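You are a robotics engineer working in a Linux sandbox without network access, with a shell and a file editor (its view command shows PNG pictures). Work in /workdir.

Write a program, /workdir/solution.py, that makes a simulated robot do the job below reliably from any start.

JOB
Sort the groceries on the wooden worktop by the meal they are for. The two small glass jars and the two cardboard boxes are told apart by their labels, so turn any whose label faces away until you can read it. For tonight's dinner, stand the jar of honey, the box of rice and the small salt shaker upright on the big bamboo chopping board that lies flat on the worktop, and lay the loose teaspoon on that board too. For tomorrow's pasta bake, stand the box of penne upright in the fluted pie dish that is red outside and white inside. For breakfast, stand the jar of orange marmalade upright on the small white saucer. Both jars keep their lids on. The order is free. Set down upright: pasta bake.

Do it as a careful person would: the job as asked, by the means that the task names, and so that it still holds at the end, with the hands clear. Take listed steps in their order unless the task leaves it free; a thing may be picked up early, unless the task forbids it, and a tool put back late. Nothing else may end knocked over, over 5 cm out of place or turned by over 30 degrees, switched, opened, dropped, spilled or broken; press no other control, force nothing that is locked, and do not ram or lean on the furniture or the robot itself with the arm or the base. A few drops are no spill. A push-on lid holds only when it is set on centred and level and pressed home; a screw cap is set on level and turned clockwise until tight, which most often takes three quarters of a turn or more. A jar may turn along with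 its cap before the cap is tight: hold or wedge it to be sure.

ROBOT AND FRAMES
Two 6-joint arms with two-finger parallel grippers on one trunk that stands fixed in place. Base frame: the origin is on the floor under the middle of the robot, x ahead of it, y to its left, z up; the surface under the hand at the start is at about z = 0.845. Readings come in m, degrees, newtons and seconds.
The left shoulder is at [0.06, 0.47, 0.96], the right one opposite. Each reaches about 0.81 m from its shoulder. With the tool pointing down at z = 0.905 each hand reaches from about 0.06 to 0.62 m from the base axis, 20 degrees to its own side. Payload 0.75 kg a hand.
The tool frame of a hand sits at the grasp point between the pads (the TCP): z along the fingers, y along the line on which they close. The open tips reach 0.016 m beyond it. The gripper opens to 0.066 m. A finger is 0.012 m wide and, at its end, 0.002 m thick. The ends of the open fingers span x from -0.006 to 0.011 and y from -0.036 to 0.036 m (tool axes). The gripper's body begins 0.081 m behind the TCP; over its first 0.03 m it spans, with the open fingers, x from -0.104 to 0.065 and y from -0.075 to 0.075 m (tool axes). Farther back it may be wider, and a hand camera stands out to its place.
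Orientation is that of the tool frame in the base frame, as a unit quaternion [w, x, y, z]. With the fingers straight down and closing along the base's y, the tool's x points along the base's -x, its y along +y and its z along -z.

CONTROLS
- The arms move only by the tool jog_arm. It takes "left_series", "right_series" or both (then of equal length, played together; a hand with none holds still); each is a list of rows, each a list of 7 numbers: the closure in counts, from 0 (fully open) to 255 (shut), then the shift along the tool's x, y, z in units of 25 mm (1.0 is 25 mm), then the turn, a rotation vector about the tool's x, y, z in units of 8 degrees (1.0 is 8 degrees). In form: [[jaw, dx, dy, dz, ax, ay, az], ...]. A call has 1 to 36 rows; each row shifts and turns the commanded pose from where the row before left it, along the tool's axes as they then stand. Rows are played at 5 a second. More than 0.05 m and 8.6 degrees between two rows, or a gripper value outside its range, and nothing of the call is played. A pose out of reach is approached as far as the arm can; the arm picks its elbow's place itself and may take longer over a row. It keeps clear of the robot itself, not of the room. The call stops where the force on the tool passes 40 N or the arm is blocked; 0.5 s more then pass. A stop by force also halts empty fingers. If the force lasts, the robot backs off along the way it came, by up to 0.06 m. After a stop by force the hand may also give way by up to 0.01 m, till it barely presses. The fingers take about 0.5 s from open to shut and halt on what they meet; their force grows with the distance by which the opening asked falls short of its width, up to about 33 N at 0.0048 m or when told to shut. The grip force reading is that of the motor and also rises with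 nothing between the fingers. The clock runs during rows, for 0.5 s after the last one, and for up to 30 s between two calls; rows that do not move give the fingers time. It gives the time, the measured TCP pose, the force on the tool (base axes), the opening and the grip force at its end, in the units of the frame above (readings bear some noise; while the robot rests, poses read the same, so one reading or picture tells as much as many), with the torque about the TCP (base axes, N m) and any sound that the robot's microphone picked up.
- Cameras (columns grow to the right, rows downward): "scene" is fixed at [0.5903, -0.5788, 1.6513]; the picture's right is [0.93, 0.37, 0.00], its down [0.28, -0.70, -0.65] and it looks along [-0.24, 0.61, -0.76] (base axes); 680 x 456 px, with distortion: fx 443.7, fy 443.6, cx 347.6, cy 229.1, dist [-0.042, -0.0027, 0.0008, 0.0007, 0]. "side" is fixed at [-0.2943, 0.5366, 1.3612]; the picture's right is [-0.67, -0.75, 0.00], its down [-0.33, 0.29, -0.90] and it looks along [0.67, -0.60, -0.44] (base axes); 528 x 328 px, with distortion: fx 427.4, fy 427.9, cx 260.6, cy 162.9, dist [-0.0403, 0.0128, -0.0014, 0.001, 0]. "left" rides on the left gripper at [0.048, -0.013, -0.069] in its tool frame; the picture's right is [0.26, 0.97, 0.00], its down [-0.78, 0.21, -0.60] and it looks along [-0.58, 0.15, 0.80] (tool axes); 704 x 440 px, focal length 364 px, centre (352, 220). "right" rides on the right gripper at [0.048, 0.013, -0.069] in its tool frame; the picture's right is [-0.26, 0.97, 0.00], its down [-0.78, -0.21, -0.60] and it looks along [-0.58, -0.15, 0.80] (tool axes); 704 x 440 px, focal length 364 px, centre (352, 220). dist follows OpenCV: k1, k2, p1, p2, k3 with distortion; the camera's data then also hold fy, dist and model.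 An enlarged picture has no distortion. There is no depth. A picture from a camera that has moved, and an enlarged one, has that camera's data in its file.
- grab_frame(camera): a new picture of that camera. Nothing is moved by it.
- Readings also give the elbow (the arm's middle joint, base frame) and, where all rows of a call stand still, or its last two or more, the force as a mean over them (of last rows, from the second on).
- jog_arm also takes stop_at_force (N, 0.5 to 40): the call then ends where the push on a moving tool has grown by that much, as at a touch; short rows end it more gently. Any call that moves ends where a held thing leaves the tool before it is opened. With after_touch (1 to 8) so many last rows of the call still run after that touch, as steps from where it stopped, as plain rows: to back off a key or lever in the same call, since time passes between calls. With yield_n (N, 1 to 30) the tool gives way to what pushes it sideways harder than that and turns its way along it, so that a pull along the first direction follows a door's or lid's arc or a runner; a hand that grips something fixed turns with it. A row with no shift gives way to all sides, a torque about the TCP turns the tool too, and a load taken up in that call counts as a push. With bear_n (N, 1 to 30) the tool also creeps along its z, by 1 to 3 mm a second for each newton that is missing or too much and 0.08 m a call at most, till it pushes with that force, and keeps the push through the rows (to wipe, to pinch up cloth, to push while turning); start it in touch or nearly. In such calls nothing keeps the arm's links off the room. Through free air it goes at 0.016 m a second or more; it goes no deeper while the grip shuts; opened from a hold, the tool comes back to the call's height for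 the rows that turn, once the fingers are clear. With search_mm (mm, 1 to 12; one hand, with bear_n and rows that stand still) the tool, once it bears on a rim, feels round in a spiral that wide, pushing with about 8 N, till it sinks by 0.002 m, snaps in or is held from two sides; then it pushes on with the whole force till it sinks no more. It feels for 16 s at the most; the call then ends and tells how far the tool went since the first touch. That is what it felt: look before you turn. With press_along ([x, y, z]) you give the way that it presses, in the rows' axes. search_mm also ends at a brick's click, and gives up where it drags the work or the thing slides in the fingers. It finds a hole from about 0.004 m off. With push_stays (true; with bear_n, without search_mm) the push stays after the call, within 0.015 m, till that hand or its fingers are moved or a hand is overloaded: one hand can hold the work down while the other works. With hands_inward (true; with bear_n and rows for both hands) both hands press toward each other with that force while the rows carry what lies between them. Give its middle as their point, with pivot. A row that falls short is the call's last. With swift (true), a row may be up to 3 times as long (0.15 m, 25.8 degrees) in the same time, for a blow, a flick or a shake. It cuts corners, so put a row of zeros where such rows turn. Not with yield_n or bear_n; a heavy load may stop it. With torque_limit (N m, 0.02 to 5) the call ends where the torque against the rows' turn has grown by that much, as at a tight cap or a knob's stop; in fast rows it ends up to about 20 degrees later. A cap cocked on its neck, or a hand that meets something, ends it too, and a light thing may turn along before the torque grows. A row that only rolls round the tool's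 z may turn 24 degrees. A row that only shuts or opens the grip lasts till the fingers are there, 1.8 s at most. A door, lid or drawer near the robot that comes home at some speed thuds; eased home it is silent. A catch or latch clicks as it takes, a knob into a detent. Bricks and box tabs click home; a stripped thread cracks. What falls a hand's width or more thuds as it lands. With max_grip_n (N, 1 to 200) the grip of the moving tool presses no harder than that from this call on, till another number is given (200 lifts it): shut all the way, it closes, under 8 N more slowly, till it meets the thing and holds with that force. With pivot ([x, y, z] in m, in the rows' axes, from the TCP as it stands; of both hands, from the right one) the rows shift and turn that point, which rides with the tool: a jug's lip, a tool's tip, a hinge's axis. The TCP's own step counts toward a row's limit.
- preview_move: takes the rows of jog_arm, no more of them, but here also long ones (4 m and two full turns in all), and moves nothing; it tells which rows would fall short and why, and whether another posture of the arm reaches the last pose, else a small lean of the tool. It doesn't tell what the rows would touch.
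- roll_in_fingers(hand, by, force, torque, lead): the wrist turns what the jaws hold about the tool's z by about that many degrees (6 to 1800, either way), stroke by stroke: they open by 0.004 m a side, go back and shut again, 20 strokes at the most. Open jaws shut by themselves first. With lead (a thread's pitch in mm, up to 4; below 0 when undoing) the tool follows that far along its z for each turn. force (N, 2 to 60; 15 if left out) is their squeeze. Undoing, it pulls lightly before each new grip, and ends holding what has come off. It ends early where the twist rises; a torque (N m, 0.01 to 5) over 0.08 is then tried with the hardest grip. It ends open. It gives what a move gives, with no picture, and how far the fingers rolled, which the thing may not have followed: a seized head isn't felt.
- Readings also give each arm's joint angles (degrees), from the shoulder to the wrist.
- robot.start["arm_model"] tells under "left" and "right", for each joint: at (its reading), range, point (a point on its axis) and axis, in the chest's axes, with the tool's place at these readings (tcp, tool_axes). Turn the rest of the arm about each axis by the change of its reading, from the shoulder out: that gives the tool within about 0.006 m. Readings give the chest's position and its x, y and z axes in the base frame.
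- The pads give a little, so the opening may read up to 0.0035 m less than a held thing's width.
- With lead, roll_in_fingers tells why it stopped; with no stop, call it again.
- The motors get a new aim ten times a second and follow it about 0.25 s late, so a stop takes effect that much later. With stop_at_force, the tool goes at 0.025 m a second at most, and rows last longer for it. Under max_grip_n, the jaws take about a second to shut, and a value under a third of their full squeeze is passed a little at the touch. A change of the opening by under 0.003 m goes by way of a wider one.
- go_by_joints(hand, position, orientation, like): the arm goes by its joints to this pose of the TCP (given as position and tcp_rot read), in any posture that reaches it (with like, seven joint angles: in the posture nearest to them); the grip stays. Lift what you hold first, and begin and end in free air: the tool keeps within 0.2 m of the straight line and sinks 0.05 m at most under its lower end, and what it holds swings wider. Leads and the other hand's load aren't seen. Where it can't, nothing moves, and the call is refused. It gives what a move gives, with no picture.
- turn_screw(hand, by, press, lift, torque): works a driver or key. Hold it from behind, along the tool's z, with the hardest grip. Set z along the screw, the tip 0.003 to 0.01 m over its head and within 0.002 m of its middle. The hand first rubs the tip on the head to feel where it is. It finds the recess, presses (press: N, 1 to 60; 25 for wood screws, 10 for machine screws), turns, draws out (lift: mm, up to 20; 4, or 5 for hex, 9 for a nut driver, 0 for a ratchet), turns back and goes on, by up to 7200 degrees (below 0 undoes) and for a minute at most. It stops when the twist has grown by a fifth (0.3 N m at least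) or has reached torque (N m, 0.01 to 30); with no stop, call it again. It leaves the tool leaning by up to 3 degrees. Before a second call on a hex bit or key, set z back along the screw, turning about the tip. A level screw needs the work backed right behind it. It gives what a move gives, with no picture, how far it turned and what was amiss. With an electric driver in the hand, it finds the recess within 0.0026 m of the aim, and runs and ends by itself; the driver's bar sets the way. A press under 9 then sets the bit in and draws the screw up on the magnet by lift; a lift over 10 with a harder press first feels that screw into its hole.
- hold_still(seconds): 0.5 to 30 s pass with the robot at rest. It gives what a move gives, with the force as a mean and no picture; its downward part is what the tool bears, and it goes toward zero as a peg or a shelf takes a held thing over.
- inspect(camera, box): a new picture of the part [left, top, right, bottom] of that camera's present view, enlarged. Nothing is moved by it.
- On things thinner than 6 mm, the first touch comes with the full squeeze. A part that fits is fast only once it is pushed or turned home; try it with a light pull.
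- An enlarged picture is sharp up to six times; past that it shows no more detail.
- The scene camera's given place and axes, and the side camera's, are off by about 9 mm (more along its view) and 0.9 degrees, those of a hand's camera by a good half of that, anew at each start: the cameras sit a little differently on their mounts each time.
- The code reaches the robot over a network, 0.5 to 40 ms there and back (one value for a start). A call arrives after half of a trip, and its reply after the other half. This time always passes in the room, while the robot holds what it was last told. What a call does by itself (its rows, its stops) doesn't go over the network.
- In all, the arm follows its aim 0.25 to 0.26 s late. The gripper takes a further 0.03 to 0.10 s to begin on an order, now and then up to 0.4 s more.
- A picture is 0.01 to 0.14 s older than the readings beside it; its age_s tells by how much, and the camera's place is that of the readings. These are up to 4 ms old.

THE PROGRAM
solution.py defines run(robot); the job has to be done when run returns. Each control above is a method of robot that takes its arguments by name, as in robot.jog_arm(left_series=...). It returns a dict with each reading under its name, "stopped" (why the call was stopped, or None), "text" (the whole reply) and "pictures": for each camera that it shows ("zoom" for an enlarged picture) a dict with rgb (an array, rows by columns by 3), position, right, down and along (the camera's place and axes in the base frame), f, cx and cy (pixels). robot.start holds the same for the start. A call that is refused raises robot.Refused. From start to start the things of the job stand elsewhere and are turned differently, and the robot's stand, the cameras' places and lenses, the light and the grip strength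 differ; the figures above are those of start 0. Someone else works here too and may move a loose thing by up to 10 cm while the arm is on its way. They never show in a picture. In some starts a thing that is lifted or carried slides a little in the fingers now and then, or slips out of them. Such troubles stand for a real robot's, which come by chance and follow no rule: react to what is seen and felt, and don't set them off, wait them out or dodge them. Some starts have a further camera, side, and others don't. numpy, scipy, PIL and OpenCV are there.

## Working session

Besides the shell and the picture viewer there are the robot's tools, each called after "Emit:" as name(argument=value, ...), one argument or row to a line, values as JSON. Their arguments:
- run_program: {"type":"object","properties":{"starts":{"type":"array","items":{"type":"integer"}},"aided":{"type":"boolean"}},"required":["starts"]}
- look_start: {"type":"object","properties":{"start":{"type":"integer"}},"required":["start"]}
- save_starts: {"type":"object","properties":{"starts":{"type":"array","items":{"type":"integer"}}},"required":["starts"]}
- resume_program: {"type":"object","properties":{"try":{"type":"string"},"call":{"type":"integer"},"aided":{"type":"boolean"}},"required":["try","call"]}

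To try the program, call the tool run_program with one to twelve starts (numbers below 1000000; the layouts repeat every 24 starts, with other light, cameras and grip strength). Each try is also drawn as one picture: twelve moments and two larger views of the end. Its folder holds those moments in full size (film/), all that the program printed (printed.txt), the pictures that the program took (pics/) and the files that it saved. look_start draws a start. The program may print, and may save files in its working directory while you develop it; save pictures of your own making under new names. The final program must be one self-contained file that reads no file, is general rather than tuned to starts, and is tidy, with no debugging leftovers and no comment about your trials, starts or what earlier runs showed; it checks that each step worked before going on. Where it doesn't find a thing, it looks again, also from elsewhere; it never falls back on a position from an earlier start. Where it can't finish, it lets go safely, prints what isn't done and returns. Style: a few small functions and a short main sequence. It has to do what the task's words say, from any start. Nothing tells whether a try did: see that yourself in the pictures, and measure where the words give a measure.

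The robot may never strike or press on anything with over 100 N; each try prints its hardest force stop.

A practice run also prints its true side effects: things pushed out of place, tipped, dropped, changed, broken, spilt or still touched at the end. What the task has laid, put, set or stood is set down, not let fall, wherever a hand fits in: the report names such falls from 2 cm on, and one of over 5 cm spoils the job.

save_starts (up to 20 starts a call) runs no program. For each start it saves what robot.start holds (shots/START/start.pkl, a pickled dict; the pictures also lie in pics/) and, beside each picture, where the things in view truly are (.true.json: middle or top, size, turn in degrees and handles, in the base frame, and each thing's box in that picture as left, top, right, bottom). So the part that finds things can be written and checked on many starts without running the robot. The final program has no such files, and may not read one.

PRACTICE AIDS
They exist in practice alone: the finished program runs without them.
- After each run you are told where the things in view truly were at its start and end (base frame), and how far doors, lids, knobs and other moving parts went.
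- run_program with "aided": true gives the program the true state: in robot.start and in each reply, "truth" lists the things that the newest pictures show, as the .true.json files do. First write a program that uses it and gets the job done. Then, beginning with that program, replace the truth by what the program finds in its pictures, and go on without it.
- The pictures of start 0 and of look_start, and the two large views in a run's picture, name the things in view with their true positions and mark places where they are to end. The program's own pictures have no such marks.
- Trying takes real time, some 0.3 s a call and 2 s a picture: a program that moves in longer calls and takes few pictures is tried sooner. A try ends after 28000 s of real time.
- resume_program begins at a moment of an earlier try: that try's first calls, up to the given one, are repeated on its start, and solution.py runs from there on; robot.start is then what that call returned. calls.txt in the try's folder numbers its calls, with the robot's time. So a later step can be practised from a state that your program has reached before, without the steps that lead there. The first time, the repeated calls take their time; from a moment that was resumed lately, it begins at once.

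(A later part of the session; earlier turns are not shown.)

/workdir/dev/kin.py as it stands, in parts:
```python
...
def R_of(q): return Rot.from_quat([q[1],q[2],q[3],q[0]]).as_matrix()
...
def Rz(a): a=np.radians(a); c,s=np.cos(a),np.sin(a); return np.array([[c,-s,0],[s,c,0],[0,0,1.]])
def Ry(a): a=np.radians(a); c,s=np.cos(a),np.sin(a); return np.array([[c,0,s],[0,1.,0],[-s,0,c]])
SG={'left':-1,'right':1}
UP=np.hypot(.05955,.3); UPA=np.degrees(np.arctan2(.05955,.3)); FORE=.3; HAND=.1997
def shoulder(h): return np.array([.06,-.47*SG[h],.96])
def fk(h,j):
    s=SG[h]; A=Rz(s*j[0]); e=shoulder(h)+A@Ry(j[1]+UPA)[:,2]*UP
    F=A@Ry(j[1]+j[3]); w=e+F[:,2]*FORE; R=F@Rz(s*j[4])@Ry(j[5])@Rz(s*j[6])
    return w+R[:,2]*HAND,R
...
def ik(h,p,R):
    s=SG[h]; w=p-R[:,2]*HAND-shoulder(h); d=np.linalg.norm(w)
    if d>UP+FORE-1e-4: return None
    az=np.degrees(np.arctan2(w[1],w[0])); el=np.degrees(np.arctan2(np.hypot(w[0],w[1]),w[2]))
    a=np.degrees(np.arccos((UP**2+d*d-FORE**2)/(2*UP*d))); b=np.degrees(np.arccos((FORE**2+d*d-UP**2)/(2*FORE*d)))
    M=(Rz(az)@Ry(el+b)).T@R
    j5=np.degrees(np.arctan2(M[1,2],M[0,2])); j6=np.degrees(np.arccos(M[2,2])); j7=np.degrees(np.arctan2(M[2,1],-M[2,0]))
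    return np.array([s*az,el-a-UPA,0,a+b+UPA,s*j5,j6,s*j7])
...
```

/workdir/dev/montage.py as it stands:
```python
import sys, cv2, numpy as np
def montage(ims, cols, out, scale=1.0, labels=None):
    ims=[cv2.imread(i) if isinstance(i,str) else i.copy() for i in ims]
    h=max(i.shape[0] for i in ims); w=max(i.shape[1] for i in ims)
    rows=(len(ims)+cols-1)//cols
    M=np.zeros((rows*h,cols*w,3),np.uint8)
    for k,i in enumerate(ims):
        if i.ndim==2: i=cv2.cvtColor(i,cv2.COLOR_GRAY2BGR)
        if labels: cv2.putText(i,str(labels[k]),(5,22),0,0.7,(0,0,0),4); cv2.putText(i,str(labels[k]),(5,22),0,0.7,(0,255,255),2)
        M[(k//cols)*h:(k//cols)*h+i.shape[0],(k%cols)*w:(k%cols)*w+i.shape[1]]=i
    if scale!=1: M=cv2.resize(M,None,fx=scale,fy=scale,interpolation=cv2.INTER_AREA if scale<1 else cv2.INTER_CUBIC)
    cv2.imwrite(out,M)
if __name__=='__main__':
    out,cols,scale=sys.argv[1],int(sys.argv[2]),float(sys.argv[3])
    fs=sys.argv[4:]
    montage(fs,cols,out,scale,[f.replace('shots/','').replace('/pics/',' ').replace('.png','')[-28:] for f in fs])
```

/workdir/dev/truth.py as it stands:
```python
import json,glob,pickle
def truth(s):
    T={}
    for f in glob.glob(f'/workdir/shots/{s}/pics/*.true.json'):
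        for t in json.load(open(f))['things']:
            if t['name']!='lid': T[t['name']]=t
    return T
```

Emit:
run_program(
  starts=[0,1,6,14],
  aided=true,
)

```text
start 0: the program ran to its end; ended at 102 s after 142 calls; force stops 0; side effects: none; picture: runs/004_start0/film.png
truly, at the start (base frame, m): honey jar middle [0.346, 0.219, 0.893], turned -96.0 degrees; bamboo chopping board middle [0.59, 0.22, 0.854], turned -90.0 degrees; fragrant rice box middle [0.336, 0.334, 0.93], turned -77.0 degrees; salt shaker middle [0.341, 0.06, 0.889], turned -16.0 degrees; teaspoon middle [0.239, 0.139, 0.852], turned -67.0 degrees; pasta box middle [0.433, -0.104, 0.94], turned 92.0 degrees; pie dish middle [0.622, -0.107, 0.867], turned 179.0 degrees; orange marmalade jar middle [0.293, -0.242, 0.896], turned 141.0 degrees; saucer middle [0.272, -0.069, 0.855], turned -7.0 degrees; lid middle [0.346, 0.219, 0.937], turned -96.0 degrees; lid middle [0.293, -0.242, 0.944], turned 141.0 degrees; sponge middle [0.52, -0.32, 0.861]; egg middle [0.3, 0.61, 0.866], turned -90.0 degrees
truly, at the end (base frame, m): honey jar middle [0.346, 0.219, 0.893], turned -96.0 degrees; bamboo chopping board middle [0.59, 0.22, 0.854], turned -90.0 degrees; fragrant rice box middle [0.336, 0.334, 0.93], turned -77.0 degrees; salt shaker middle [0.341, 0.06, 0.889], turned -16.0 degrees; teaspoon middle [0.239, 0.139, 0.852], turned -67.0 degrees; pasta box middle [0.433, -0.104, 0.94], turned 92.0 degrees; pie dish middle [0.622, -0.107, 0.867], turned 179.0 degrees; orange marmalade jar middle [0.293, -0.242, 0.896], turned 141.0 degrees; saucer middle [0.272, -0.069, 0.855], turned -7.0 degrees; spray bottle trigger middle [0.515, -0.458, 1.07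], turned to -0.0 degrees (shut 0.0, open 20.0); egg middle [0.3, 0.61, 0.866], turned -90.0 degrees; lid middle [0.293, -0.242, 0.944], turned 141.0 degrees; spray bottle middle [0.55, -0.47, 0.98], turned -20.0 degrees; lid middle [0.346, 0.219, 0.937], turned -96.0 degrees
truly, parts that move: spray bottle trigger turns from 0 (shut) to 20 (open) degrees: -0 at the start, -0 to -0 on the way, -0 at the end

start 1: the program ran to its end; ended at 103 s after 142 calls; force stops 0; side effects: none; picture: runs/004_start1/film.png
truly, at the start (base frame, m): honey jar middle [0.343, 0.193, 0.893], turned 170.0 degrees; bamboo chopping board middle [0.59, 0.22, 0.854], turned -90.0 degrees; fragrant rice box middle [0.389, 0.41, 0.93], turned -145.0 degrees; salt shaker middle [0.422, 0.065, 0.889], turned 4.0 degrees; teaspoon middle [0.258, 0.261, 0.852], turned 81.0 degrees; pasta box middle [0.42, -0.11, 0.94], turned -90.0 degrees; pie dish middle [0.636, -0.073, 0.867], turned -175.0 degrees; orange marmalade jar middle [0.256, -0.16, 0.896], turned -78.0 degrees; saucer middle [0.3, 0.0, 0.855], turned -90.0 degrees; lid middle [0.343, 0.193, 0.937], turned 170.0 degrees; lid middle [0.256, -0.16, 0.944], turned -78.0 degrees; egg middle [0.3, 0.61, 0.866], turned -90.0 degrees; sponge middle [0.52, -0.32, 0.861]
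truly, at the end (base frame, m): honey jar middle [0.343, 0.193, 0.893], turned 170.0 degrees; bamboo chopping board middle [0.59, 0.22, 0.854], turned -90.0 degrees; fragrant rice box middle [0.389, 0.41, 0.93], turned -145.0 degrees; salt shaker middle [0.422, 0.065, 0.889], turned 4.0 degrees; teaspoon middle [0.258, 0.261, 0.852], turned 81.0 degrees; pasta box middle [0.42, -0.11, 0.94], turned -90.0 degrees; pie dish middle [0.636, -0.073, 0.867], turned -175.0 degrees; orange marmalade jar middle [0.256, -0.16, 0.896], turned -78.0 degrees; saucer middle [0.3, 0.0, 0.855], turned -90.0 degrees; spray bottle trigger middle [0.515, -0.458, 1.07], turned to -0.0 degrees (shut 0.0, open 20.0); egg middle [0.3, 0.61, 0.866], turned -90.0 degrees; kitchen scale tare button middle [0.264, 0.735, 0.864], slid to -0.0 (shut 0.0, open 0.002); spray bottle middle [0.55, -0.47, 0.98], turned -20.0 degrees
truly, parts that move: kitchen scale tare button slides from 0 (shut) to 2 (open) mm: -0 at the start, -0 to -0 on the way, -0 at the end; spray bottle trigger turns from 0 (shut) to 20 (open) degrees: -0 at the start, -0 to -0 on the way, -0 at the end

start 6: the program ran to its end; ended at 102 s after 142 calls; force stops 0; side effects: none; picture: runs/004_start6/film.png
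truly, at the start (base frame, m): honey jar middle [0.438, 0.147, 0.893], turned -29.0 degrees; bamboo chopping board middle [0.69, 0.17, 0.854], turned -90.0 degrees; fragrant rice box middle [0.411, 0.312, 0.93], turned 62.0 degrees; salt shaker middle [0.519, -0.001, 0.889], turned -2.0 degrees; teaspoon middle [0.36, 0.13, 0.852], turned -90.0 degrees; pasta box middle [0.52, -0.16, 0.94], turned -90.0 degrees; pie dish middle [0.691, -0.122, 0.867], turned 1.0 degrees; orange marmalade jar middle [0.386, -0.269, 0.896], turned 46.0 degrees; saucer middle [0.4, -0.05, 0.855], turned -90.0 degrees; lid middle [0.438, 0.147, 0.937], turned -29.0 degrees; lid middle [0.386, -0.269, 0.944], turned 46.0 degrees
truly, at the end (base frame, m): honey jar middle [0.438, 0.147, 0.893], turned -29.0 degrees; bamboo chopping board middle [0.69, 0.17, 0.854], turned -90.0 degrees; fragrant rice box middle [0.411, 0.312, 0.93], turned 62.0 degrees; salt shaker middle [0.519, -0.001, 0.889], turned -2.0 degrees; teaspoon middle [0.36, 0.13, 0.852], turned -90.0 degrees; pasta box middle [0.52, -0.16, 0.94], turned -90.0 degrees; pie dish middle [0.691, -0.122, 0.867], turned 1.0 degrees; orange marmalade jar middle [0.386, -0.269, 0.896], turned 46.0 degrees; saucer middle [0.4, -0.05, 0.855], turned -90.0 degrees; egg middle [0.4, 0.56, 0.866], turned -90.0 degrees; spray bottle trigger middle [0.615, -0.508, 1.07], turned to -0.0 degrees (shut 0.0, open 20.0); lid middle [0.386, -0.269, 0.944], turned 46.0 degrees
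truly, parts that move: spray bottle trigger turns from 0 (shut) to 20 (open) degrees: -0 at the start, -0 to -0 on the way, -0 at the end; kitchen scale tare button slides from 0 (shut) to 2 (open) mm: -0 at the start, -0 to -0 on the way, -0 at the end

start 14: the program ran to its end; ended at 100 s after 142 calls; force stops 0; side effects: none; picture: runs/004_start14/film.png
truly, at the start (base frame, m): honey jar middle [0.331, 0.168, 0.893], turned 179.0 degrees; bamboo chopping board middle [0.59, 0.17, 0.854], turned -90.0 degrees; fragrant rice box middle [0.34, 0.301, 0.93], turned 0.0 degrees; salt shaker middle [0.373, 0.078, 0.889], turned -99.0 degrees; teaspoon middle [0.26, 0.13, 0.852], turned -90.0 degrees; pasta box middle [0.437, -0.175, 0.94], turned 91.0 degrees; pie dish middle [0.619, -0.11, 0.867], turned -85.0 degrees; orange marmalade jar middle [0.261, -0.299, 0.896], turned -96.0 degrees; saucer middle [0.3, -0.05, 0.855], turned -90.0 degrees; lid middle [0.331, 0.168, 0.937], turned 179.0 degrees; lid middle [0.261, -0.299, 0.944], turned -96.0 degrees; sponge middle [0.52, -0.37, 0.861]; egg middle [0.3, 0.56, 0.866], turned -90.0 degrees
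truly, at the end (base frame, m): honey jar middle [0.331, 0.168, 0.893], turned 179.0 degrees; bamboo chopping board middle [0.59, 0.17, 0.854], turned -90.0 degrees; fragrant rice box middle [0.34, 0.301, 0.93], turned 0.0 degrees; salt shaker middle [0.373, 0.078, 0.889], turned -99.0 degrees; teaspoon middle [0.26, 0.13, 0.852], turned -90.0 degrees; pasta box middle [0.437, -0.175, 0.94], turned 91.0 degrees; pie dish middle [0.619, -0.11, 0.867], turned -85.0 degrees; orange marmalade jar middle [0.261, -0.299, 0.896], turned -96.0 degrees; saucer middle [0.3, -0.05, 0.855], turned -90.0 degrees; spray bottle trigger middle [0.515, -0.508, 1.07], turned to -0.0 degrees (shut 0.0, open 20.0); egg middle [0.3, 0.56, 0.866], turned -90.0 degrees; lid middle [0.261, -0.299, 0.944], turned -96.0 degrees; kitchen scale tare button middle [0.264, 0.685, 0.864], slid to -0.0 (shut 0.0, open 0.002); spray bottle middle [0.55, -0.52, 0.98], turned -20.0 degrees; kitchen scale middle [0.35, 0.74, 0.854], turned -90.0 degrees
truly, parts that move: kitchen scale tare button slides from 0 (shut) to 2 (open) mm: -0 at the start, -0 to -0 on the way, -0 at the end; spray bottle trigger turns from 0 (shut) to 20 (open) degrees: -0 at the start, -0 to -0 on the way, -0 at the end
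```

View /workdir/view/a.jpg

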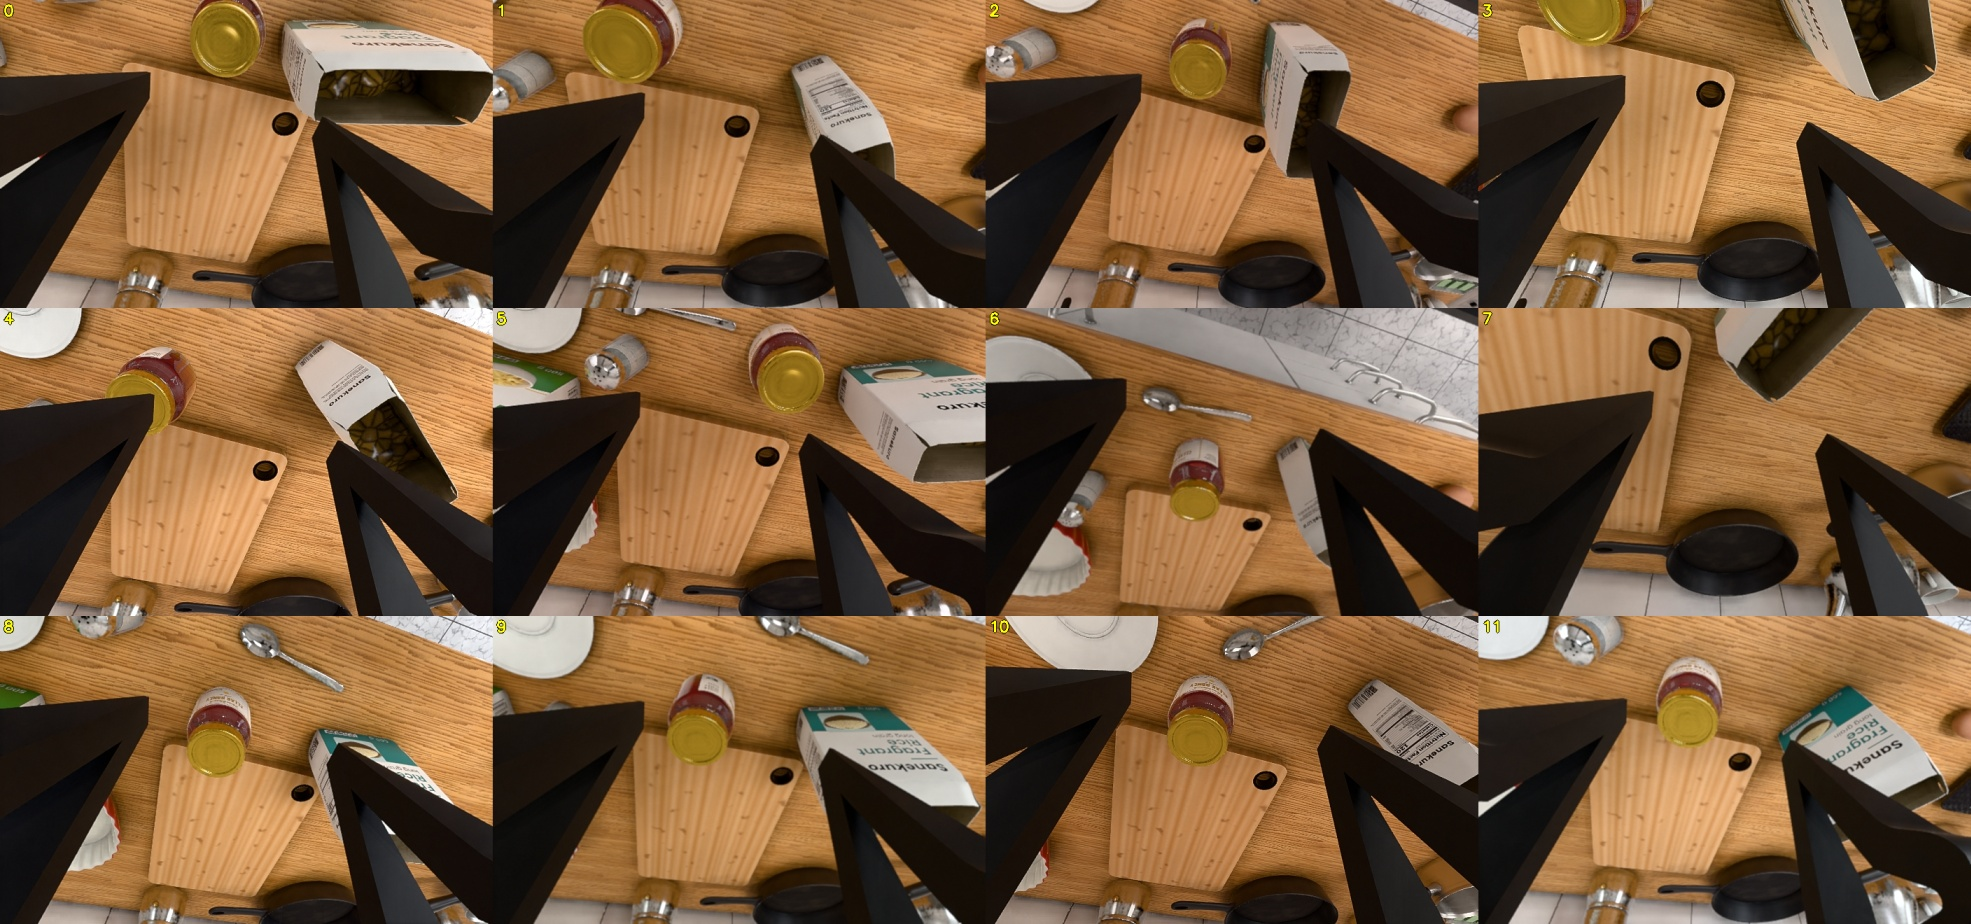

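```bash
cd /workdir; cat runs/004_start*/printed.txt | head; cat > dev/ba.py <<'E'
import sys; sys.path.insert(0,'/workdir/dev')
from kin import *
from montage import montage
from scipy.optimize import least_squares
from scipy.sparse import lil_matrix
Z=0.845
X0,Y0,RES,NX,NY=0.1,-0.65,0.0007,1200,2000
def camR(c): 
    U,_,V=np.linalg.svd(np.stack([c['right'],c['down'],c['along']],1)); return U@V
def K(c): return np.array([[c['f'],0,c['cx']-.5],[0,c['f'],c['cy']-.5],[0,0,1]])
def Hmap(c,p,R,z=Z):
    return K(c)@R.T@np.array([[RES,0,X0-p[0]],[0,RES,Y0-p[1]],[0,0,z-p[2]]])
def wood(rgb):
    hsv=cv2.cvtColor(cv2.GaussianBlur(rgb,(0,0),1.5),cv2.COLOR_RGB2HSV)
    return ((hsv[...,0]>7)&(hsv[...,0]<20)&(hsv[...,1]>60)&(hsv[...,1]<205)&(hsv[...,2]>70)).astype(np.uint8)
def ortho(c,p,R):
    H=Hmap(c,p,R); fl=cv2.WARP_INVERSE_MAP|cv2.INTER_CUBIC
    o=cv2.warpPerspective(c['rgb'],H,(NX,NY),flags=fl)
    m=cv2.warpPerspective(cv2.erode(wood(c['rgb']),np.ones((9,9)),borderValue=0),H,(NX,NY),flags=cv2.WARP_INVERSE_MAP)
    u,v=np.meshgrid(np.arange(NX),np.arange(NY)); m[H[2,0]*u+H[2,1]*v+H[2,2]<=0]=0
    return o,m,H
def ground(rays,p,R,z=Z):
    d=rays@R.T; return p[:2]+d[:,:2]*((z-p[2])/d[:,2])[:,None]
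def load(run):
    log=pickle.load(open(f'/workdir/runs/{run}/log.pkl','rb')); V=[]; last=log[0][2]
    for n,k,r in log:
        if 'left_position' in r: last=r
        for cam,c in r.get('pictures',{}).items():
            if cam in SG: V.append(dict(c=c,cam=cam,j=np.array(last[cam+'_joint angles']),tp=np.array(last[cam+'_position']),tR=R_of(last[cam+'_tcp_rot'])))
            elif cam=='zoom': V.append(dict(c=c,cam=k['camera']))
    return V,log
if __name__=='__main__':
  for run in sys.argv[1:]:
    V,log=load(run); sift=cv2.SIFT_create(2500,contrastThreshold=0.01,edgeThreshold=20)
    for v in V:
        c=v['c']; v['p']=c['position'];v['R']=camR(c); o,m,H=ortho(c,v['p'],v['R'])
        kp,de=sift.detectAndCompute(cv2.cvtColor(o,cv2.COLOR_RGB2GRAY),m)
        v['kp']=np.array([k.pt for k in kp]).reshape(-1,2); v['de']=de
        r=np.c_[v['kp'],np.ones(len(kp))]@(np.linalg.inv(K(c))@H).T; v['ray']=r/r[:,2:]
    bf=cv2.BFMatcher(); E=[]
    for a in range(len(V)):
        for b in range(a):
            A,B=V[a],V[b]
            if len(A['kp'])<20 or len(B['kp'])<20 or (A['cam']==B['cam'] and A['cam'] not in SG): continue
            ms=[m for m,n in bf.knnMatch(A['de'],B['de'],2) if m.distance<.8*n.distance]
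            ia=np.array([m.queryIdx for m in ms],int);ib=np.array([m.trainIdx for m in ms],int)
            ok=np.linalg.norm(A['kp'][ia]-B['kp'][ib],axis=1)<.12/RES; ia,ib=ia[ok],ib[ok]
            if len(ia)<25: continue
            H,inl=cv2.findHomography(A['kp'][ia],B['kp'][ib],cv2.RANSAC,2.5)
            if H is None or inl.sum()<25: continue
            k=np.flatnonzero(inl); n=len(k); k=np.random.permutation(k)[:25]
            E.append((a,b,A['ray'][ia[k]],B['ray'][ib[k]],n))
    print(run,len(E),[sum(1 for e in E if i in e[:2]) for i in range(len(V))])
    for v in V: del v['de']
    pickle.dump((V,E),open(f'/workdir/dev/ba_{run}.pkl','wb'))
E
time python3 dev/ba.py 004_start0 004_start1
```

```text
004_start0 1009 [40, 29, 21, 29, 28, 20, 27, 24, 25, 18, 24, 30, 34, 28, 18, 5, 17, 13, 23, 7, 28, 9, 26, 20, 12, 39, 20, 30, 37, 25, 46, 27, 44, 34, 2, 22, 6, 21, 25, 15, 42, 45, 25, 29, 29, 32, 27, 22, 25, 15, 36, 13, 27, 34, 13, 32, 39, 24, 39, 32, 11, 12, 27, 18, 14, 26, 10, 39, 9, 33, 33, 56, 24, 35, 49, 35, 32, 27]
004_start1 1053 [36, 19, 21, 33, 33, 22, 14, 14, 14, 18, 22, 27, 20, 18, 6, 14, 10, 15, 23, 21, 27, 36, 26, 22, 10, 38, 31, 32, 26, 34, 37, 25, 44, 34, 17, 23, 12, 26, 26, 25, 43, 47, 29, 36, 25, 43, 29, 44, 25, 20, 36, 23, 27, 23, 20, 27, 28, 28, 22, 33, 18, 17, 18, 20, 20, 24, 23, 42, 14, 43, 35, 42, 33, 45, 52, 30, 38, 33]
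real	2m3.956s
user	3m10.016s
sys	0m10.771s
```

```bash
cd /workdir; python3 dev/ba.py 004_start6 004_start14 | cut -c1-200; cat > dev/ba2.py <<'E'
import sys; sys.path.insert(0,'/workdir/dev')
from ba import *
from truth import truth
np.set_printoptions(suppress=True,linewidth=200,precision=1)
def solve(run):
    V,E=pickle.load(open(f'/workdir/dev/ba_{run}.pkl','rb'))
    T=truth(int(run.split('start')[1])); bc=np.array(T['bamboo chopping board']['centre'][:2])
    ids={}; 
    for i,v in enumerate(V): v['id']=ids.setdefault(i if v['cam'] in SG else v['cam'],len(ids))
    N=len(ids); x=np.zeros((N,6))
    def pose(v,xx): return v['p']+xx[:3],Rot.from_rotvec(xx[3:]).as_matrix()@v['R']
    sig=np.array([[.03]*3+[.2]*3 if isinstance(k,int) else [.006]*3+[.01]*3 for k in ids])
    def gj(v,r):
        p,R=pose(v,x[v['id']]); d=r@R.T; t=(Z-p[2])/d[:,2]; D=d*t[:,None]; g=p[:2]+D[:,:2]
        Pm=np.zeros((len(r),2,3)); Pm[:,0,0]=Pm[:,1,1]=1; Pm[:,:,2]=-D[:,:2]/D[:,2:]
        S=np.stack([np.cross(e,D) for e in np.eye(3)],-1)
        return g,np.concatenate([Pm,Pm@S],-1),np.linalg.norm(D,axis=1)**2/abs(D[:,2])/v['c']['f']
    for it in range(25):
        A=np.diag(1/sig.ravel()**2); b=-(x/sig**2).ravel(); rs=[]
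        sc=max(60*.6**it,1)
        for a,bb,ra,rb,n in E:
            ga,Ja,sa=gj(V[a],ra); gb,Jb,sb=gj(V[bb],rb); r=ga-gb; s=np.hypot(sa,sb)*.4
            e=np.linalg.norm(r,axis=1)/s; w=1/(1+(e/sc)**2)/s**2/25
            if it>5: w=w*~((abs(ga-bc)<[.21,.15]).all(1))
            J=np.concatenate([Ja,-Jb],-1); ix=np.r_[V[a]['id']*6+np.arange(6),V[bb]['id']*6+np.arange(6)]
            A[np.ix_(ix,ix)]+=np.einsum('n,nij,nik->jk',w,J,J); b[ix]-=np.einsum('n,nij,ni->j',w,J,r); rs+=list(np.linalg.norm(r,axis=1)[w>0])
        x+=np.linalg.solve(A,b).reshape(-1,6)
    print(run,'median resid mm',np.median(rs)*1e3)
    for k in ('scene','side'): print(k,x[ids[k]][:3]*1e3,np.degrees(x[ids[k]][3:]))
    for v in V: v['P'],v['RR']=pose(v,x[v['id']])
    pickle.dump(V,open(f'/workdir/dev/sol_{run}.pkl','wb'))
    return V
for run in sys.argv[1:]:
    V=solve(run)
    if run==sys.argv[1]:
      for v in V:
        if v['cam']=='left':
            dR=v['RR']@v['R'].T; tp=v['P']+dR@(v['tp']-v['p']); A=Rz(SG[v['cam']]*v['j'][0])
            print(v['j'][[0,1,3,4,5,6]].round(0),'dp(rad,tan,z)',A.T@(tp-v['tp'])*1e3,'rot',A.T@Rot.from_matrix(dR).as_rotvec(degrees=True),'tool',v['tR'].T@Rot.from_matrix(dR).as_rotvec(degrees=True))
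E
python3 dev/ba2.py 004_start0 004_start1 004_start6 004_start14
```

```text
004_start6 1084 [38, 32, 14, 14, 13, 13, 13, 4, 13, 3, 2, 10, 15, 9, 4, 4, 1, 4, 23, 26, 17, 28, 27, 28, 22, 49, 35, 26, 34, 39, 31, 31, 46, 20, 26, 21, 20, 27, 21, 33, 47, 39, 28, 49, 32, 45, 29, 46,
004_start14 1038 [39, 42, 17, 15, 0, 2, 0, 0, 7, 7, 25, 28, 20, 21, 6, 2, 13, 24, 26, 37, 42, 38, 26, 32, 8, 40, 33, 28, 38, 46, 48, 23, 45, 26, 26, 24, 7, 26, 24, 22, 48, 30, 23, 25, 29, 30, 24, 37, 
004_start0 median resid mm 0.2183204899208852
scene [-2.  -0.9 -0. ] [ 1.   0.6 -0. ]
side [-1.  -1.9 -6.5] [-0.6 -0.1  0.2]
[39.  3. 81.  0. 97. 39.] dp(rad,tan,z) [-0.9  0.3  3.5] rot [-2.5 -0.1 -1. ] tool [1.9 1.5 1. ]
[ 27.   2.  72.  -3. 105.  54.] dp(rad,tan,z) [-1.9 -1.4  2.6] rot [-2.3 -0.  -1.3] tool [1.4 1.9 1.3]
[ 27.  16.  57.  25.  86. -47.] dp(rad,tan,z) [2.7 1.5 5.8] rot [-1.7 -0.5 -1.3] tool [ 1.3 -1.6  0.7]
[ 20.   3.  66.  16.  90. -33.] dp(rad,tan,z) [ 2.8 -0.6  5.4] rot [-1.7 -0.3 -1.5] tool [ 1.7 -1.2  0.8]
[ 34.  16.  41.  21. 105. -42.] dp(rad,tan,z) [2.3 2.  4.8] rot [-1.7 -0.5 -1.8] tool [ 1.4 -1.6  1.4]
[ 29.  26.  35.   1. 121.  36.] dp(rad,tan,z) [-0.9  1.8  3.2] rot [-2.2 -0.1 -1.8] tool [1.8 1.2 1.9]
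[ 52. -12.  70. -10. 116.  47.] dp(rad,tan,z) [-1.6 -0.2  2.1] rot [-2.   0.  -1.8] tool [1.5 1.6 1.6]
[ 68.  16.  48. -23.  93.  40.] dp(rad,tan,z) [-2.6  1.2 -1.9] rot [-1.5  0.5 -1.4] tool [1.4 1.4 0.8]
[ 56.   7.  50.   3. 109.  -9.] dp(rad,tan,z) [1.4 2.6 3.5] rot [-1.7 -0.1 -1.9] tool [ 2.1 -0.4  1.4]
[ 72. -14.  76. -24. 101.  46.] dp(rad,tan,z) [-3.4  0.   0.1] rot [-1.9  0.3 -1.7] tool [1.6 1.7 1.1]
[ 48. -16.  90.   1. 102. -15.] dp(rad,tan,z) [3.9 0.  3.5] rot [-2.3  0.  -1.3] tool [ 2.2 -0.6  1.2]
[ 48.  13.  55.  -1. 112.  59.] dp(rad,tan,z) [-2.8  0.7  3.3] rot [-2.3 -0.1 -1.5] tool [1.3 1.9 1.6]
[ 62.  11.  55.  -4. 106.  20.] dp(rad,tan,z) [-1.4  2.8  2.8] rot [-2.1 -0.1 -1.5] tool [2.2 0.7 1.2]
[ 28.  13.  42.   3. 116. -16.] dp(rad,tan,z) [2.3 0.6 2.7] rot [-1.8  0.  -2. ] tool [ 2.  -0.5  1.7]
[ 56.   5.  52. -17. 105.  34.] dp(rad,tan,z) [-2.   0.8  0.9] rot [-1.7  0.3 -1.8] tool [1.8 1.3 1.2]
[ 55.   0.  74.   9.  99. -47.] dp(rad,tan,z) [4.3 0.3 4.5] rot [-2.1 -0.2 -1.3] tool [ 1.5 -1.7  1.1]
[ 31.  -7.  72.  -6. 104.  24.] dp(rad,tan,z) [-0.1 -0.2  2.2] rot [-2.1  0.1 -1.6] tool [2.1 1.  1.3]
[ 42.   8.  51.  24.  96. -38.] dp(rad,tan,z) [1.3 2.3 4.5] rot [-1.5 -0.5 -1.6] tool [ 1.5 -1.4  1. ]
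[ 37. -16.  90. -13.  96.  48.] dp(rad,tan,z) [-1.7 -2.1  1.3] rot [-2.1  0.2 -1.3] tool [1.5 1.7 0.9]
[49. 21. 33. -8. 99. 13.] dp(rad,tan,z) [-0.6  0.8 -0.2] rot [-1.2  0.1 -1.8] tool [1.8 0.4 1.1]
[ 47. -23.  88.  -9. 105.  37.] dp(rad,tan,z) [-0.8 -0.9  2. ] rot [-2.   0.  -1.6] tool [1.9 1.3 1.3]
[ 37. -14.  88.  -0. 109.   2.] dp(rad,tan,z) [2.7 0.1 2.8] rot [-2.4  0.  -1.3] tool [2.3 0.1 1.4]
[ 69.  -4.  77. -30.  95.  64.] dp(rad,tan,z) [-3.5 -1.6 -0.8] rot [-2.1  0.5 -1.1] tool [0.8 2.1 0.9]
[  72.    2.   66.  -24.   93. -132.] dp(rad,tan,z) [ 2.7 -5.9 -0.5] rot [-1.7  0.5 -1.3] tool [-1.2 -1.6  0.8]
[  74.    7.   66.  -40.   86. -120.] dp(rad,tan,z) [ 2.3 -4.9 -3.5] rot [-1.9  0.8 -0.9] tool [-0.7 -2.1  0.5]
[  42.  -24.   97.  -26.   61. -149.] dp(rad,tan,z) [ 0.2 -8.  -2.2] rot [-1.3  0.4 -0.7] tool [-1.2 -0.9 -0.3]
[  76.    5.   59.  -35.  100. -122.] dp(rad,tan,z) [ 4.1 -4.2 -1.8] rot [-1.9  0.7 -1.3] tool [-0.8 -2.   1.1]
[  51.  -21.   74.  -13.  106. -156.] dp(rad,tan,z) [ 2.3 -9.   0.6] rot [-1.3  0.2 -1.9] tool [-1.7 -0.8  1.3]
[  64.   -3.   63.  -28.   95. -138.] dp(rad,tan,z) [ 3.  -6.4 -1.5] rot [-1.6  0.6 -1.5] tool [-1.3 -1.6  0.9]
[  34.    8.   45.  -22.  115. -129.] dp(rad,tan,z) [ 4.6 -7.8 -0.4] rot [-1.6  0.4 -2. ] tool [-1.1 -1.6  1.7]
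[  55.    2.   56.  -20.   94. -151.] dp(rad,tan,z) [ 0.8 -7.2 -0.7] rot [-1.3  0.3 -1.5] tool [-1.6 -1.   0.8]
004_start1 median resid mm 0.2781210076533878
scene [-2.7 -6.8 11.3] [-1.  -0.9  0. ]
side [ 3.2 -2.  -5.9] [ 0.3 -0.3  0.2]
004_start6 median resid mm 0.34638016113902215
scene [ 1.1 -3.6 -0.1] [-0.4  0.4  0.3]
side [-2.9  4.9 -9.4] [ 0.7 -0.1  0.3]
004_start14 median resid mm 0.24851404635258803
scene [ 0.4  3.9 -2.6] [-0.7 -0.1  0.2]
side [ 0.4 -0.7 -4.1] [0.2 0.1 0.1]
```

```bash
cd /workdir; cat > dev/errfit.py <<'E'
import sys; sys.path.insert(0,'/workdir/dev')
from ba import *
np.set_printoptions(suppress=True,linewidth=200,precision=1)
JI=[0,1,3,4,5,6]
def axes(h,j):
    s=SG[h]; A=Rz(s*j[0]); sh=shoulder(h); e=sh+A@Ry(j[1]+UPA)[:,2]*UP
    F=A@Ry(j[1]+j[3]); w=e+F[:,2]*FORE; G=F@Rz(s*j[4]); R=G@Ry(j[5])@Rz(s*j[6])
    ax=[A[:,2]*s,A[:,1],A[:,1],F[:,2]*s,G[:,1],R[:,2]*s]; pt=[sh,sh,e,w,w,w]
    ms=[(0.8,(sh+e*2)/3,1),(.7,(e+w)/2,2),(.8,w+R@[-.01,0,.08],5)]
    tq=np.array([sum(a@np.cross(c-p,[0,0,-9.81*m]) for m,c,k in ms if k>=i) for i,(a,p) in enumerate(zip(ax,pt))])
    return ax,pt,tq
for run in sys.argv[1:]:
    V=[v for v in pickle.load(open(f'/workdir/dev/sol_{run}.pkl','rb')) if v['cam'] in SG]
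    for v in V: v['tq']=axes(v['cam'],v['j'])[2]
    M={h:np.mean([v['tR'].T@(v['p']-v['tp']) for v in V if v['cam']==h],0) for h in SG}
    MR={h:Rot.from_matrix([v['tR'].T@v['R'] for v in V if v['cam']==h]).mean().as_matrix() for h in SG}
    for v in V:
        R=v['R']@MR[v['cam']].T; v['j2']=ik(v['cam'],v['p']-R@M[v['cam']],R)
    def res(x,raw=False):
        o=[]
        for v in V:
            h=v['cam']; y=x[:17] if h=='left' else x[17:34]; j=v['j2'].copy(); j[JI]+=y[:6]+np.r_[0,y[12:17]]*v['tq']
            p,R=fk(h,j); P=p+R@(M[h]+y[6:9]/1e3); RR=R@Rot.from_rotvec(y[9:12],degrees=True).as_matrix()@MR[h]
            c=np.array([.4,0,Z]); P2=c+Rz(x[36])@(v['P']-c)*(1+x[37]/100)+[x[34]/1e3,x[35]/1e3,0]; R2=Rz(x[36])@v['RR']
            A=Rz(SG[h]*j[0]); dR=R2@RR.T
            o.append(np.r_[A.T@(P2+dR@(p-P)-p)*1e3,A.T@Rot.from_matrix(dR).as_rotvec(degrees=True)*4])
        return np.array(o) if raw else np.r_[np.ravel(o),x*.1]
    r=least_squares(res,np.zeros(38),loss='soft_l1'); x=r.x
    print(run,'map',x[34:], M)
    for y in (x[:17],x[17:34]): print('  off',y[:6],'mount',y[6:9],y[9:12],'sag',y[12:].round(2).tolist())
    o=res(x,True); print('  med',np.median(abs(o),0),'90%',np.percentile(abs(o),90,axis=0),'max',abs(o).max(0))
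E
python3 dev/errfit.py 004_start0 004_start1 004_start6 004_start14
```

```text
004_start0 map [0.2 2.5 0.2 0.4] {'left': array([ 0. , -0. , -0.1]), 'right': array([ 0. ,  0. , -0.1])}
  off [-0.9 -0.4  0.2  2.3  0.1 -2.1] mount [-0.7  3.8 -3.8] [ 0.1  0.  -0.8] sag [0.03, -0.02, 0.2, 0.1, 0.28]
  off [-0.2 -0.5  0.8  0.5 -0.8  1.3] mount [-7.6  0.9  0.1] [-0.7 -0.  -0.9] sag [0.03, -0.12, 0.28, 0.31, 0.71]
  med [0.3 0.3 0.3 0.1 0.2 0.1] 90% [0.8 0.6 0.6 0.4 0.4 0.3] max [1.2 1.4 2.1 0.8 0.6 0.5]
004_start1 map [ 5.1  4.8  0.5 -0.1] {'left': array([ 0. , -0. , -0.1]), 'right': array([ 0. ,  0. , -0.1])}
  off [ 0.  -0.  -0.4 -2.  -0.2 -1.5] mount [3.8 1.  0.6] [-0.4 -0.4 -0.2] sag [0.01, 0.21, 0.3, 0.1, 1.93]
  off [ 0.5 -0.1  0.7  0.4 -3.1  1.7] mount [-7.3 -0.6 11.4] [-0.1 -0.1  0.8] sag [0.0, -0.12, 0.19, 0.61, 0.83]
  med [0.6 0.6 0.3 0.3 0.4 0.7] 90% [2.  1.8 1.1 1.2 1.2 1.6] max [4.5 3.8 3.  2.  2.6 3.1]
004_start6 map [-1.2  2.   0.4  1.5] {'left': array([ 0. , -0. , -0.1]), 'right': array([ 0. ,  0. , -0.1])}
  off [-0.2 -0.  -0.5 -0.2  2.  -0.2] mount [-5.1  3.7  5.4] [ 0.3  0.  -1.7] sag [0.02, 0.04, 0.25, -0.0, 1.76]
  off [ 0.7 -0.5  0.6 -1.1 -0.1 -1.6] mount [ 3.4  0.4 -8.1] [-0.6 -0.1 -1.2] sag [0.03, -0.18, 0.6, 0.95, 0.59]
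  med [0.5 0.3 0.2 0.3 0.3 0.5] 90% [1.3 1.1 0.7 0.9 0.9 1.3] max [2.  2.3 1.4 1.1 1.3 1.6]
004_start14 map [-2.4  7.2  0.4  1.4] {'left': array([ 0. , -0. , -0.1]), 'right': array([ 0. ,  0. , -0.1])}
  off [ 0.8  0.  -0.3 -4.7  2.4  0.2] mount [ 4.2 -1.5 -6.8] [0.2 0.3 0.3] sag [0.02, 0.03, 0.72, 0.08, 2.96]
  off [-0.7  0.1  0.4  4.2 -0.8  0.4] mount [ 4.7  1.9 -3.4] [ 0.3  0.3 -0.2] sag [-0.02, -0.1, 0.02, 0.45, -0.18]
  med [0.7 0.6 0.4 0.5 0.5 0.9] 90% [1.8 2.3 1.3 1.6 1.2 2. ] max [5.  4.7 1.6 3.  2.7 4.3]
```

```bash
cd /workdir; cat > dev/unwrap.py <<'E'
import sys; sys.path.insert(0,'/workdir/dev')
from ba import *
from truth import truth
run='004_start0'; T=truth(0)
V=pickle.load(open(f'/workdir/dev/sol_{run}.pkl','rb'))
def proj(v,P):
    d=(P-v['P'])@v['RR']; c=v['c']; return np.stack([c['cx']-.5+c['f']*d[...,0]/d[...,2],c['cy']-.5+c['f']*d[...,1]/d[...,2]],-1).astype(np.float32)
ims=[]
for n,r in (('honey jar',.07),('orange marmalade jar',.07),('salt shaker',.06),('teaspoon',.08)):
    c=np.array(T[n]['centre']); L=[]
    for v in V:
        uv=proj(v,c); s=v['c']['f']*r/((c-v['P'])@v['RR'][:,2]); H,W=v['c']['rgb'].shape[:2]
        if s>0 and s*.7<uv[0]<W-s*.7 and s*.7<uv[1]<H-s*.7:
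            k=130/s; im=cv2.warpAffine(v['c']['rgb'][...,::-1],np.array([[k,0,130-k*uv[0]],[0,k,130-k*uv[1]]]),(260,260),flags=cv2.INTER_CUBIC)
            if (im[60:200,60:200].max(2)<50).mean()<.1: L.append((s,im if v['cam'] not in SG else im[::-1,::-1]))
    L.sort(key=lambda a:-a[0]); L=[l[1] for l in L[:7]]; ims+=L+[np.zeros((260,260,3),np.uint8)]*(7-len(L))
montage(ims,7,'view/a.jpg')
E
python3 dev/unwrap.py
```

```text
(no output)
```

View /workdir/view/a.jpg

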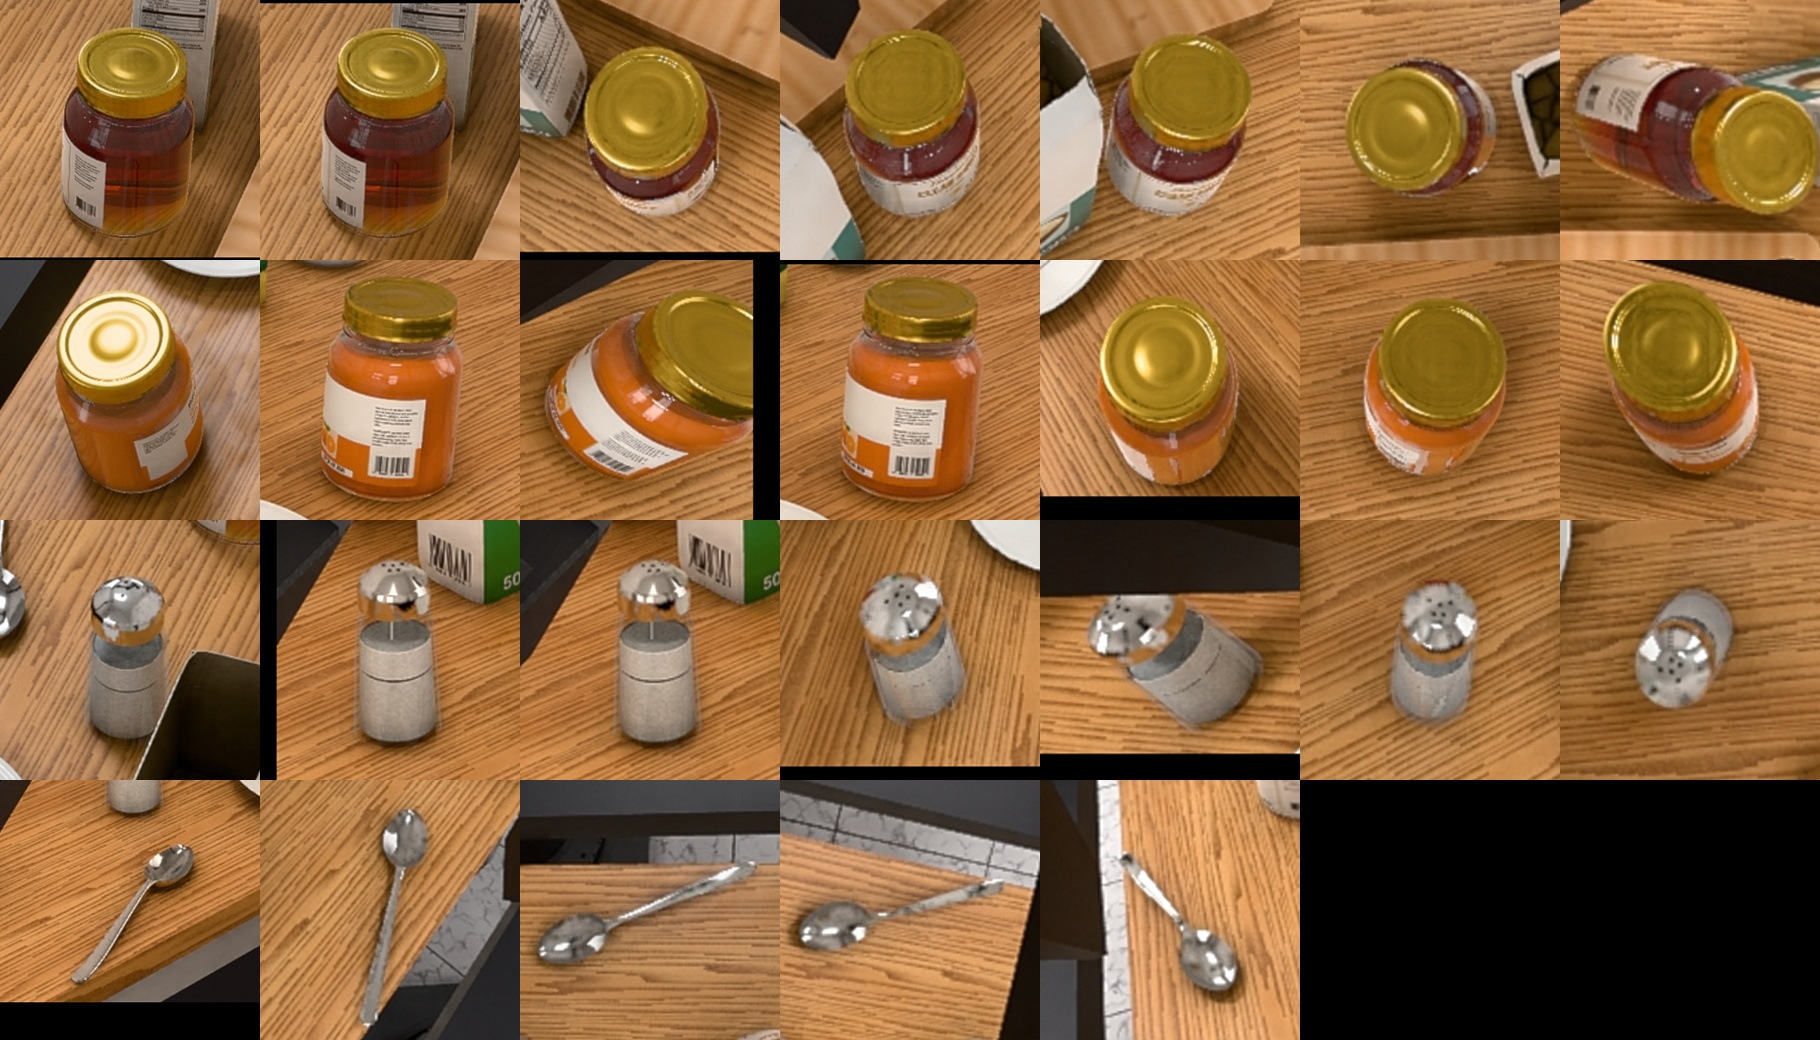

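```bash
cd /workdir; cat > dev/fing.py <<'E'
import sys; sys.path.insert(0,'/workdir/dev')
from ba import *
ims=[]
for run in ('004_start0','004_start1','004_start14'):
    V=pickle.load(open(f'/workdir/dev/sol_{run}.pkl','rb'))
    for h in SG:
        S=np.array([v['c']['rgb'] for v in V if v['cam']==h]); m=np.median(S,0).astype(np.uint8)
        if h=='right': m=m[:,::-1]
        g=(255*(m/255.)**.55).astype(np.uint8)[...,::-1].copy()
        cs,_=cv2.findContours((m[...,0]<100).astype(np.uint8),cv2.RETR_EXTERNAL,cv2.CHAIN_APPROX_NONE)
        for c in cs:
            if cv2.contourArea(c)>5000:
                a=cv2.approxPolyDP(c,1.3,True)[:,0]; print(run,h,a.tolist())
                for p in a: cv2.circle(g,tuple(map(int,p)),3,(0,0,255),1)
        ims.append(g)
montage(ims[:4],2,'view/a.jpg')
E
python3 dev/fing.py
```

```text
004_start0 left [[459, 169], [445, 196], [488, 439], [593, 439], [583, 406], [575, 388], [511, 268], [512, 266], [602, 362], [703, 394], [703, 301], [464, 168]]
004_start0 left [[214, 104], [204, 102], [0, 110], [0, 253], [63, 218], [66, 219], [0, 269], [0, 439], [37, 439], [213, 140]]
004_start0 right [[502, 157], [485, 186], [485, 192], [545, 439], [663, 439], [654, 416], [640, 389], [554, 246], [556, 245], [702, 367], [703, 249], [513, 160]]
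004_start0 right [[240, 86], [0, 80], [0, 237], [25, 239], [92, 203], [94, 204], [0, 277], [0, 439], [67, 439], [240, 127], [243, 88]]
004_start1 left [[468, 192], [453, 219], [494, 439], [595, 439], [583, 413], [529, 312], [530, 310], [623, 419], [665, 439], [703, 439], [703, 337], [478, 196]]
004_start1 left [[216, 133], [209, 132], [0, 167], [0, 439], [74, 438], [215, 169]]
004_start1 right [[505, 180], [486, 211], [485, 217], [538, 438], [655, 439], [572, 298], [573, 296], [703, 420], [703, 283], [528, 190]]
004_start1 right [[205, 104], [186, 103], [0, 112], [0, 439], [35, 439], [203, 154], [206, 148], [207, 106]]
004_start14 left [[471, 186], [458, 210], [458, 216], [502, 439], [599, 439], [592, 415], [582, 393], [523, 284], [524, 282], [612, 376], [703, 407], [703, 320], [700, 317], [474, 185]]
004_start14 left [[240, 127], [234, 126], [0, 156], [0, 291], [49, 286], [58, 287], [33, 309], [0, 345], [0, 439], [96, 439], [238, 160]]
004_start14 right [[475, 194], [459, 222], [504, 439], [604, 439], [576, 382], [532, 303], [533, 301], [629, 407], [703, 437], [703, 329], [483, 197]]
004_start14 right [[233, 137], [218, 137], [0, 174], [0, 334], [11, 331], [16, 332], [0, 349], [0, 439], [98, 439], [231, 171]]
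```

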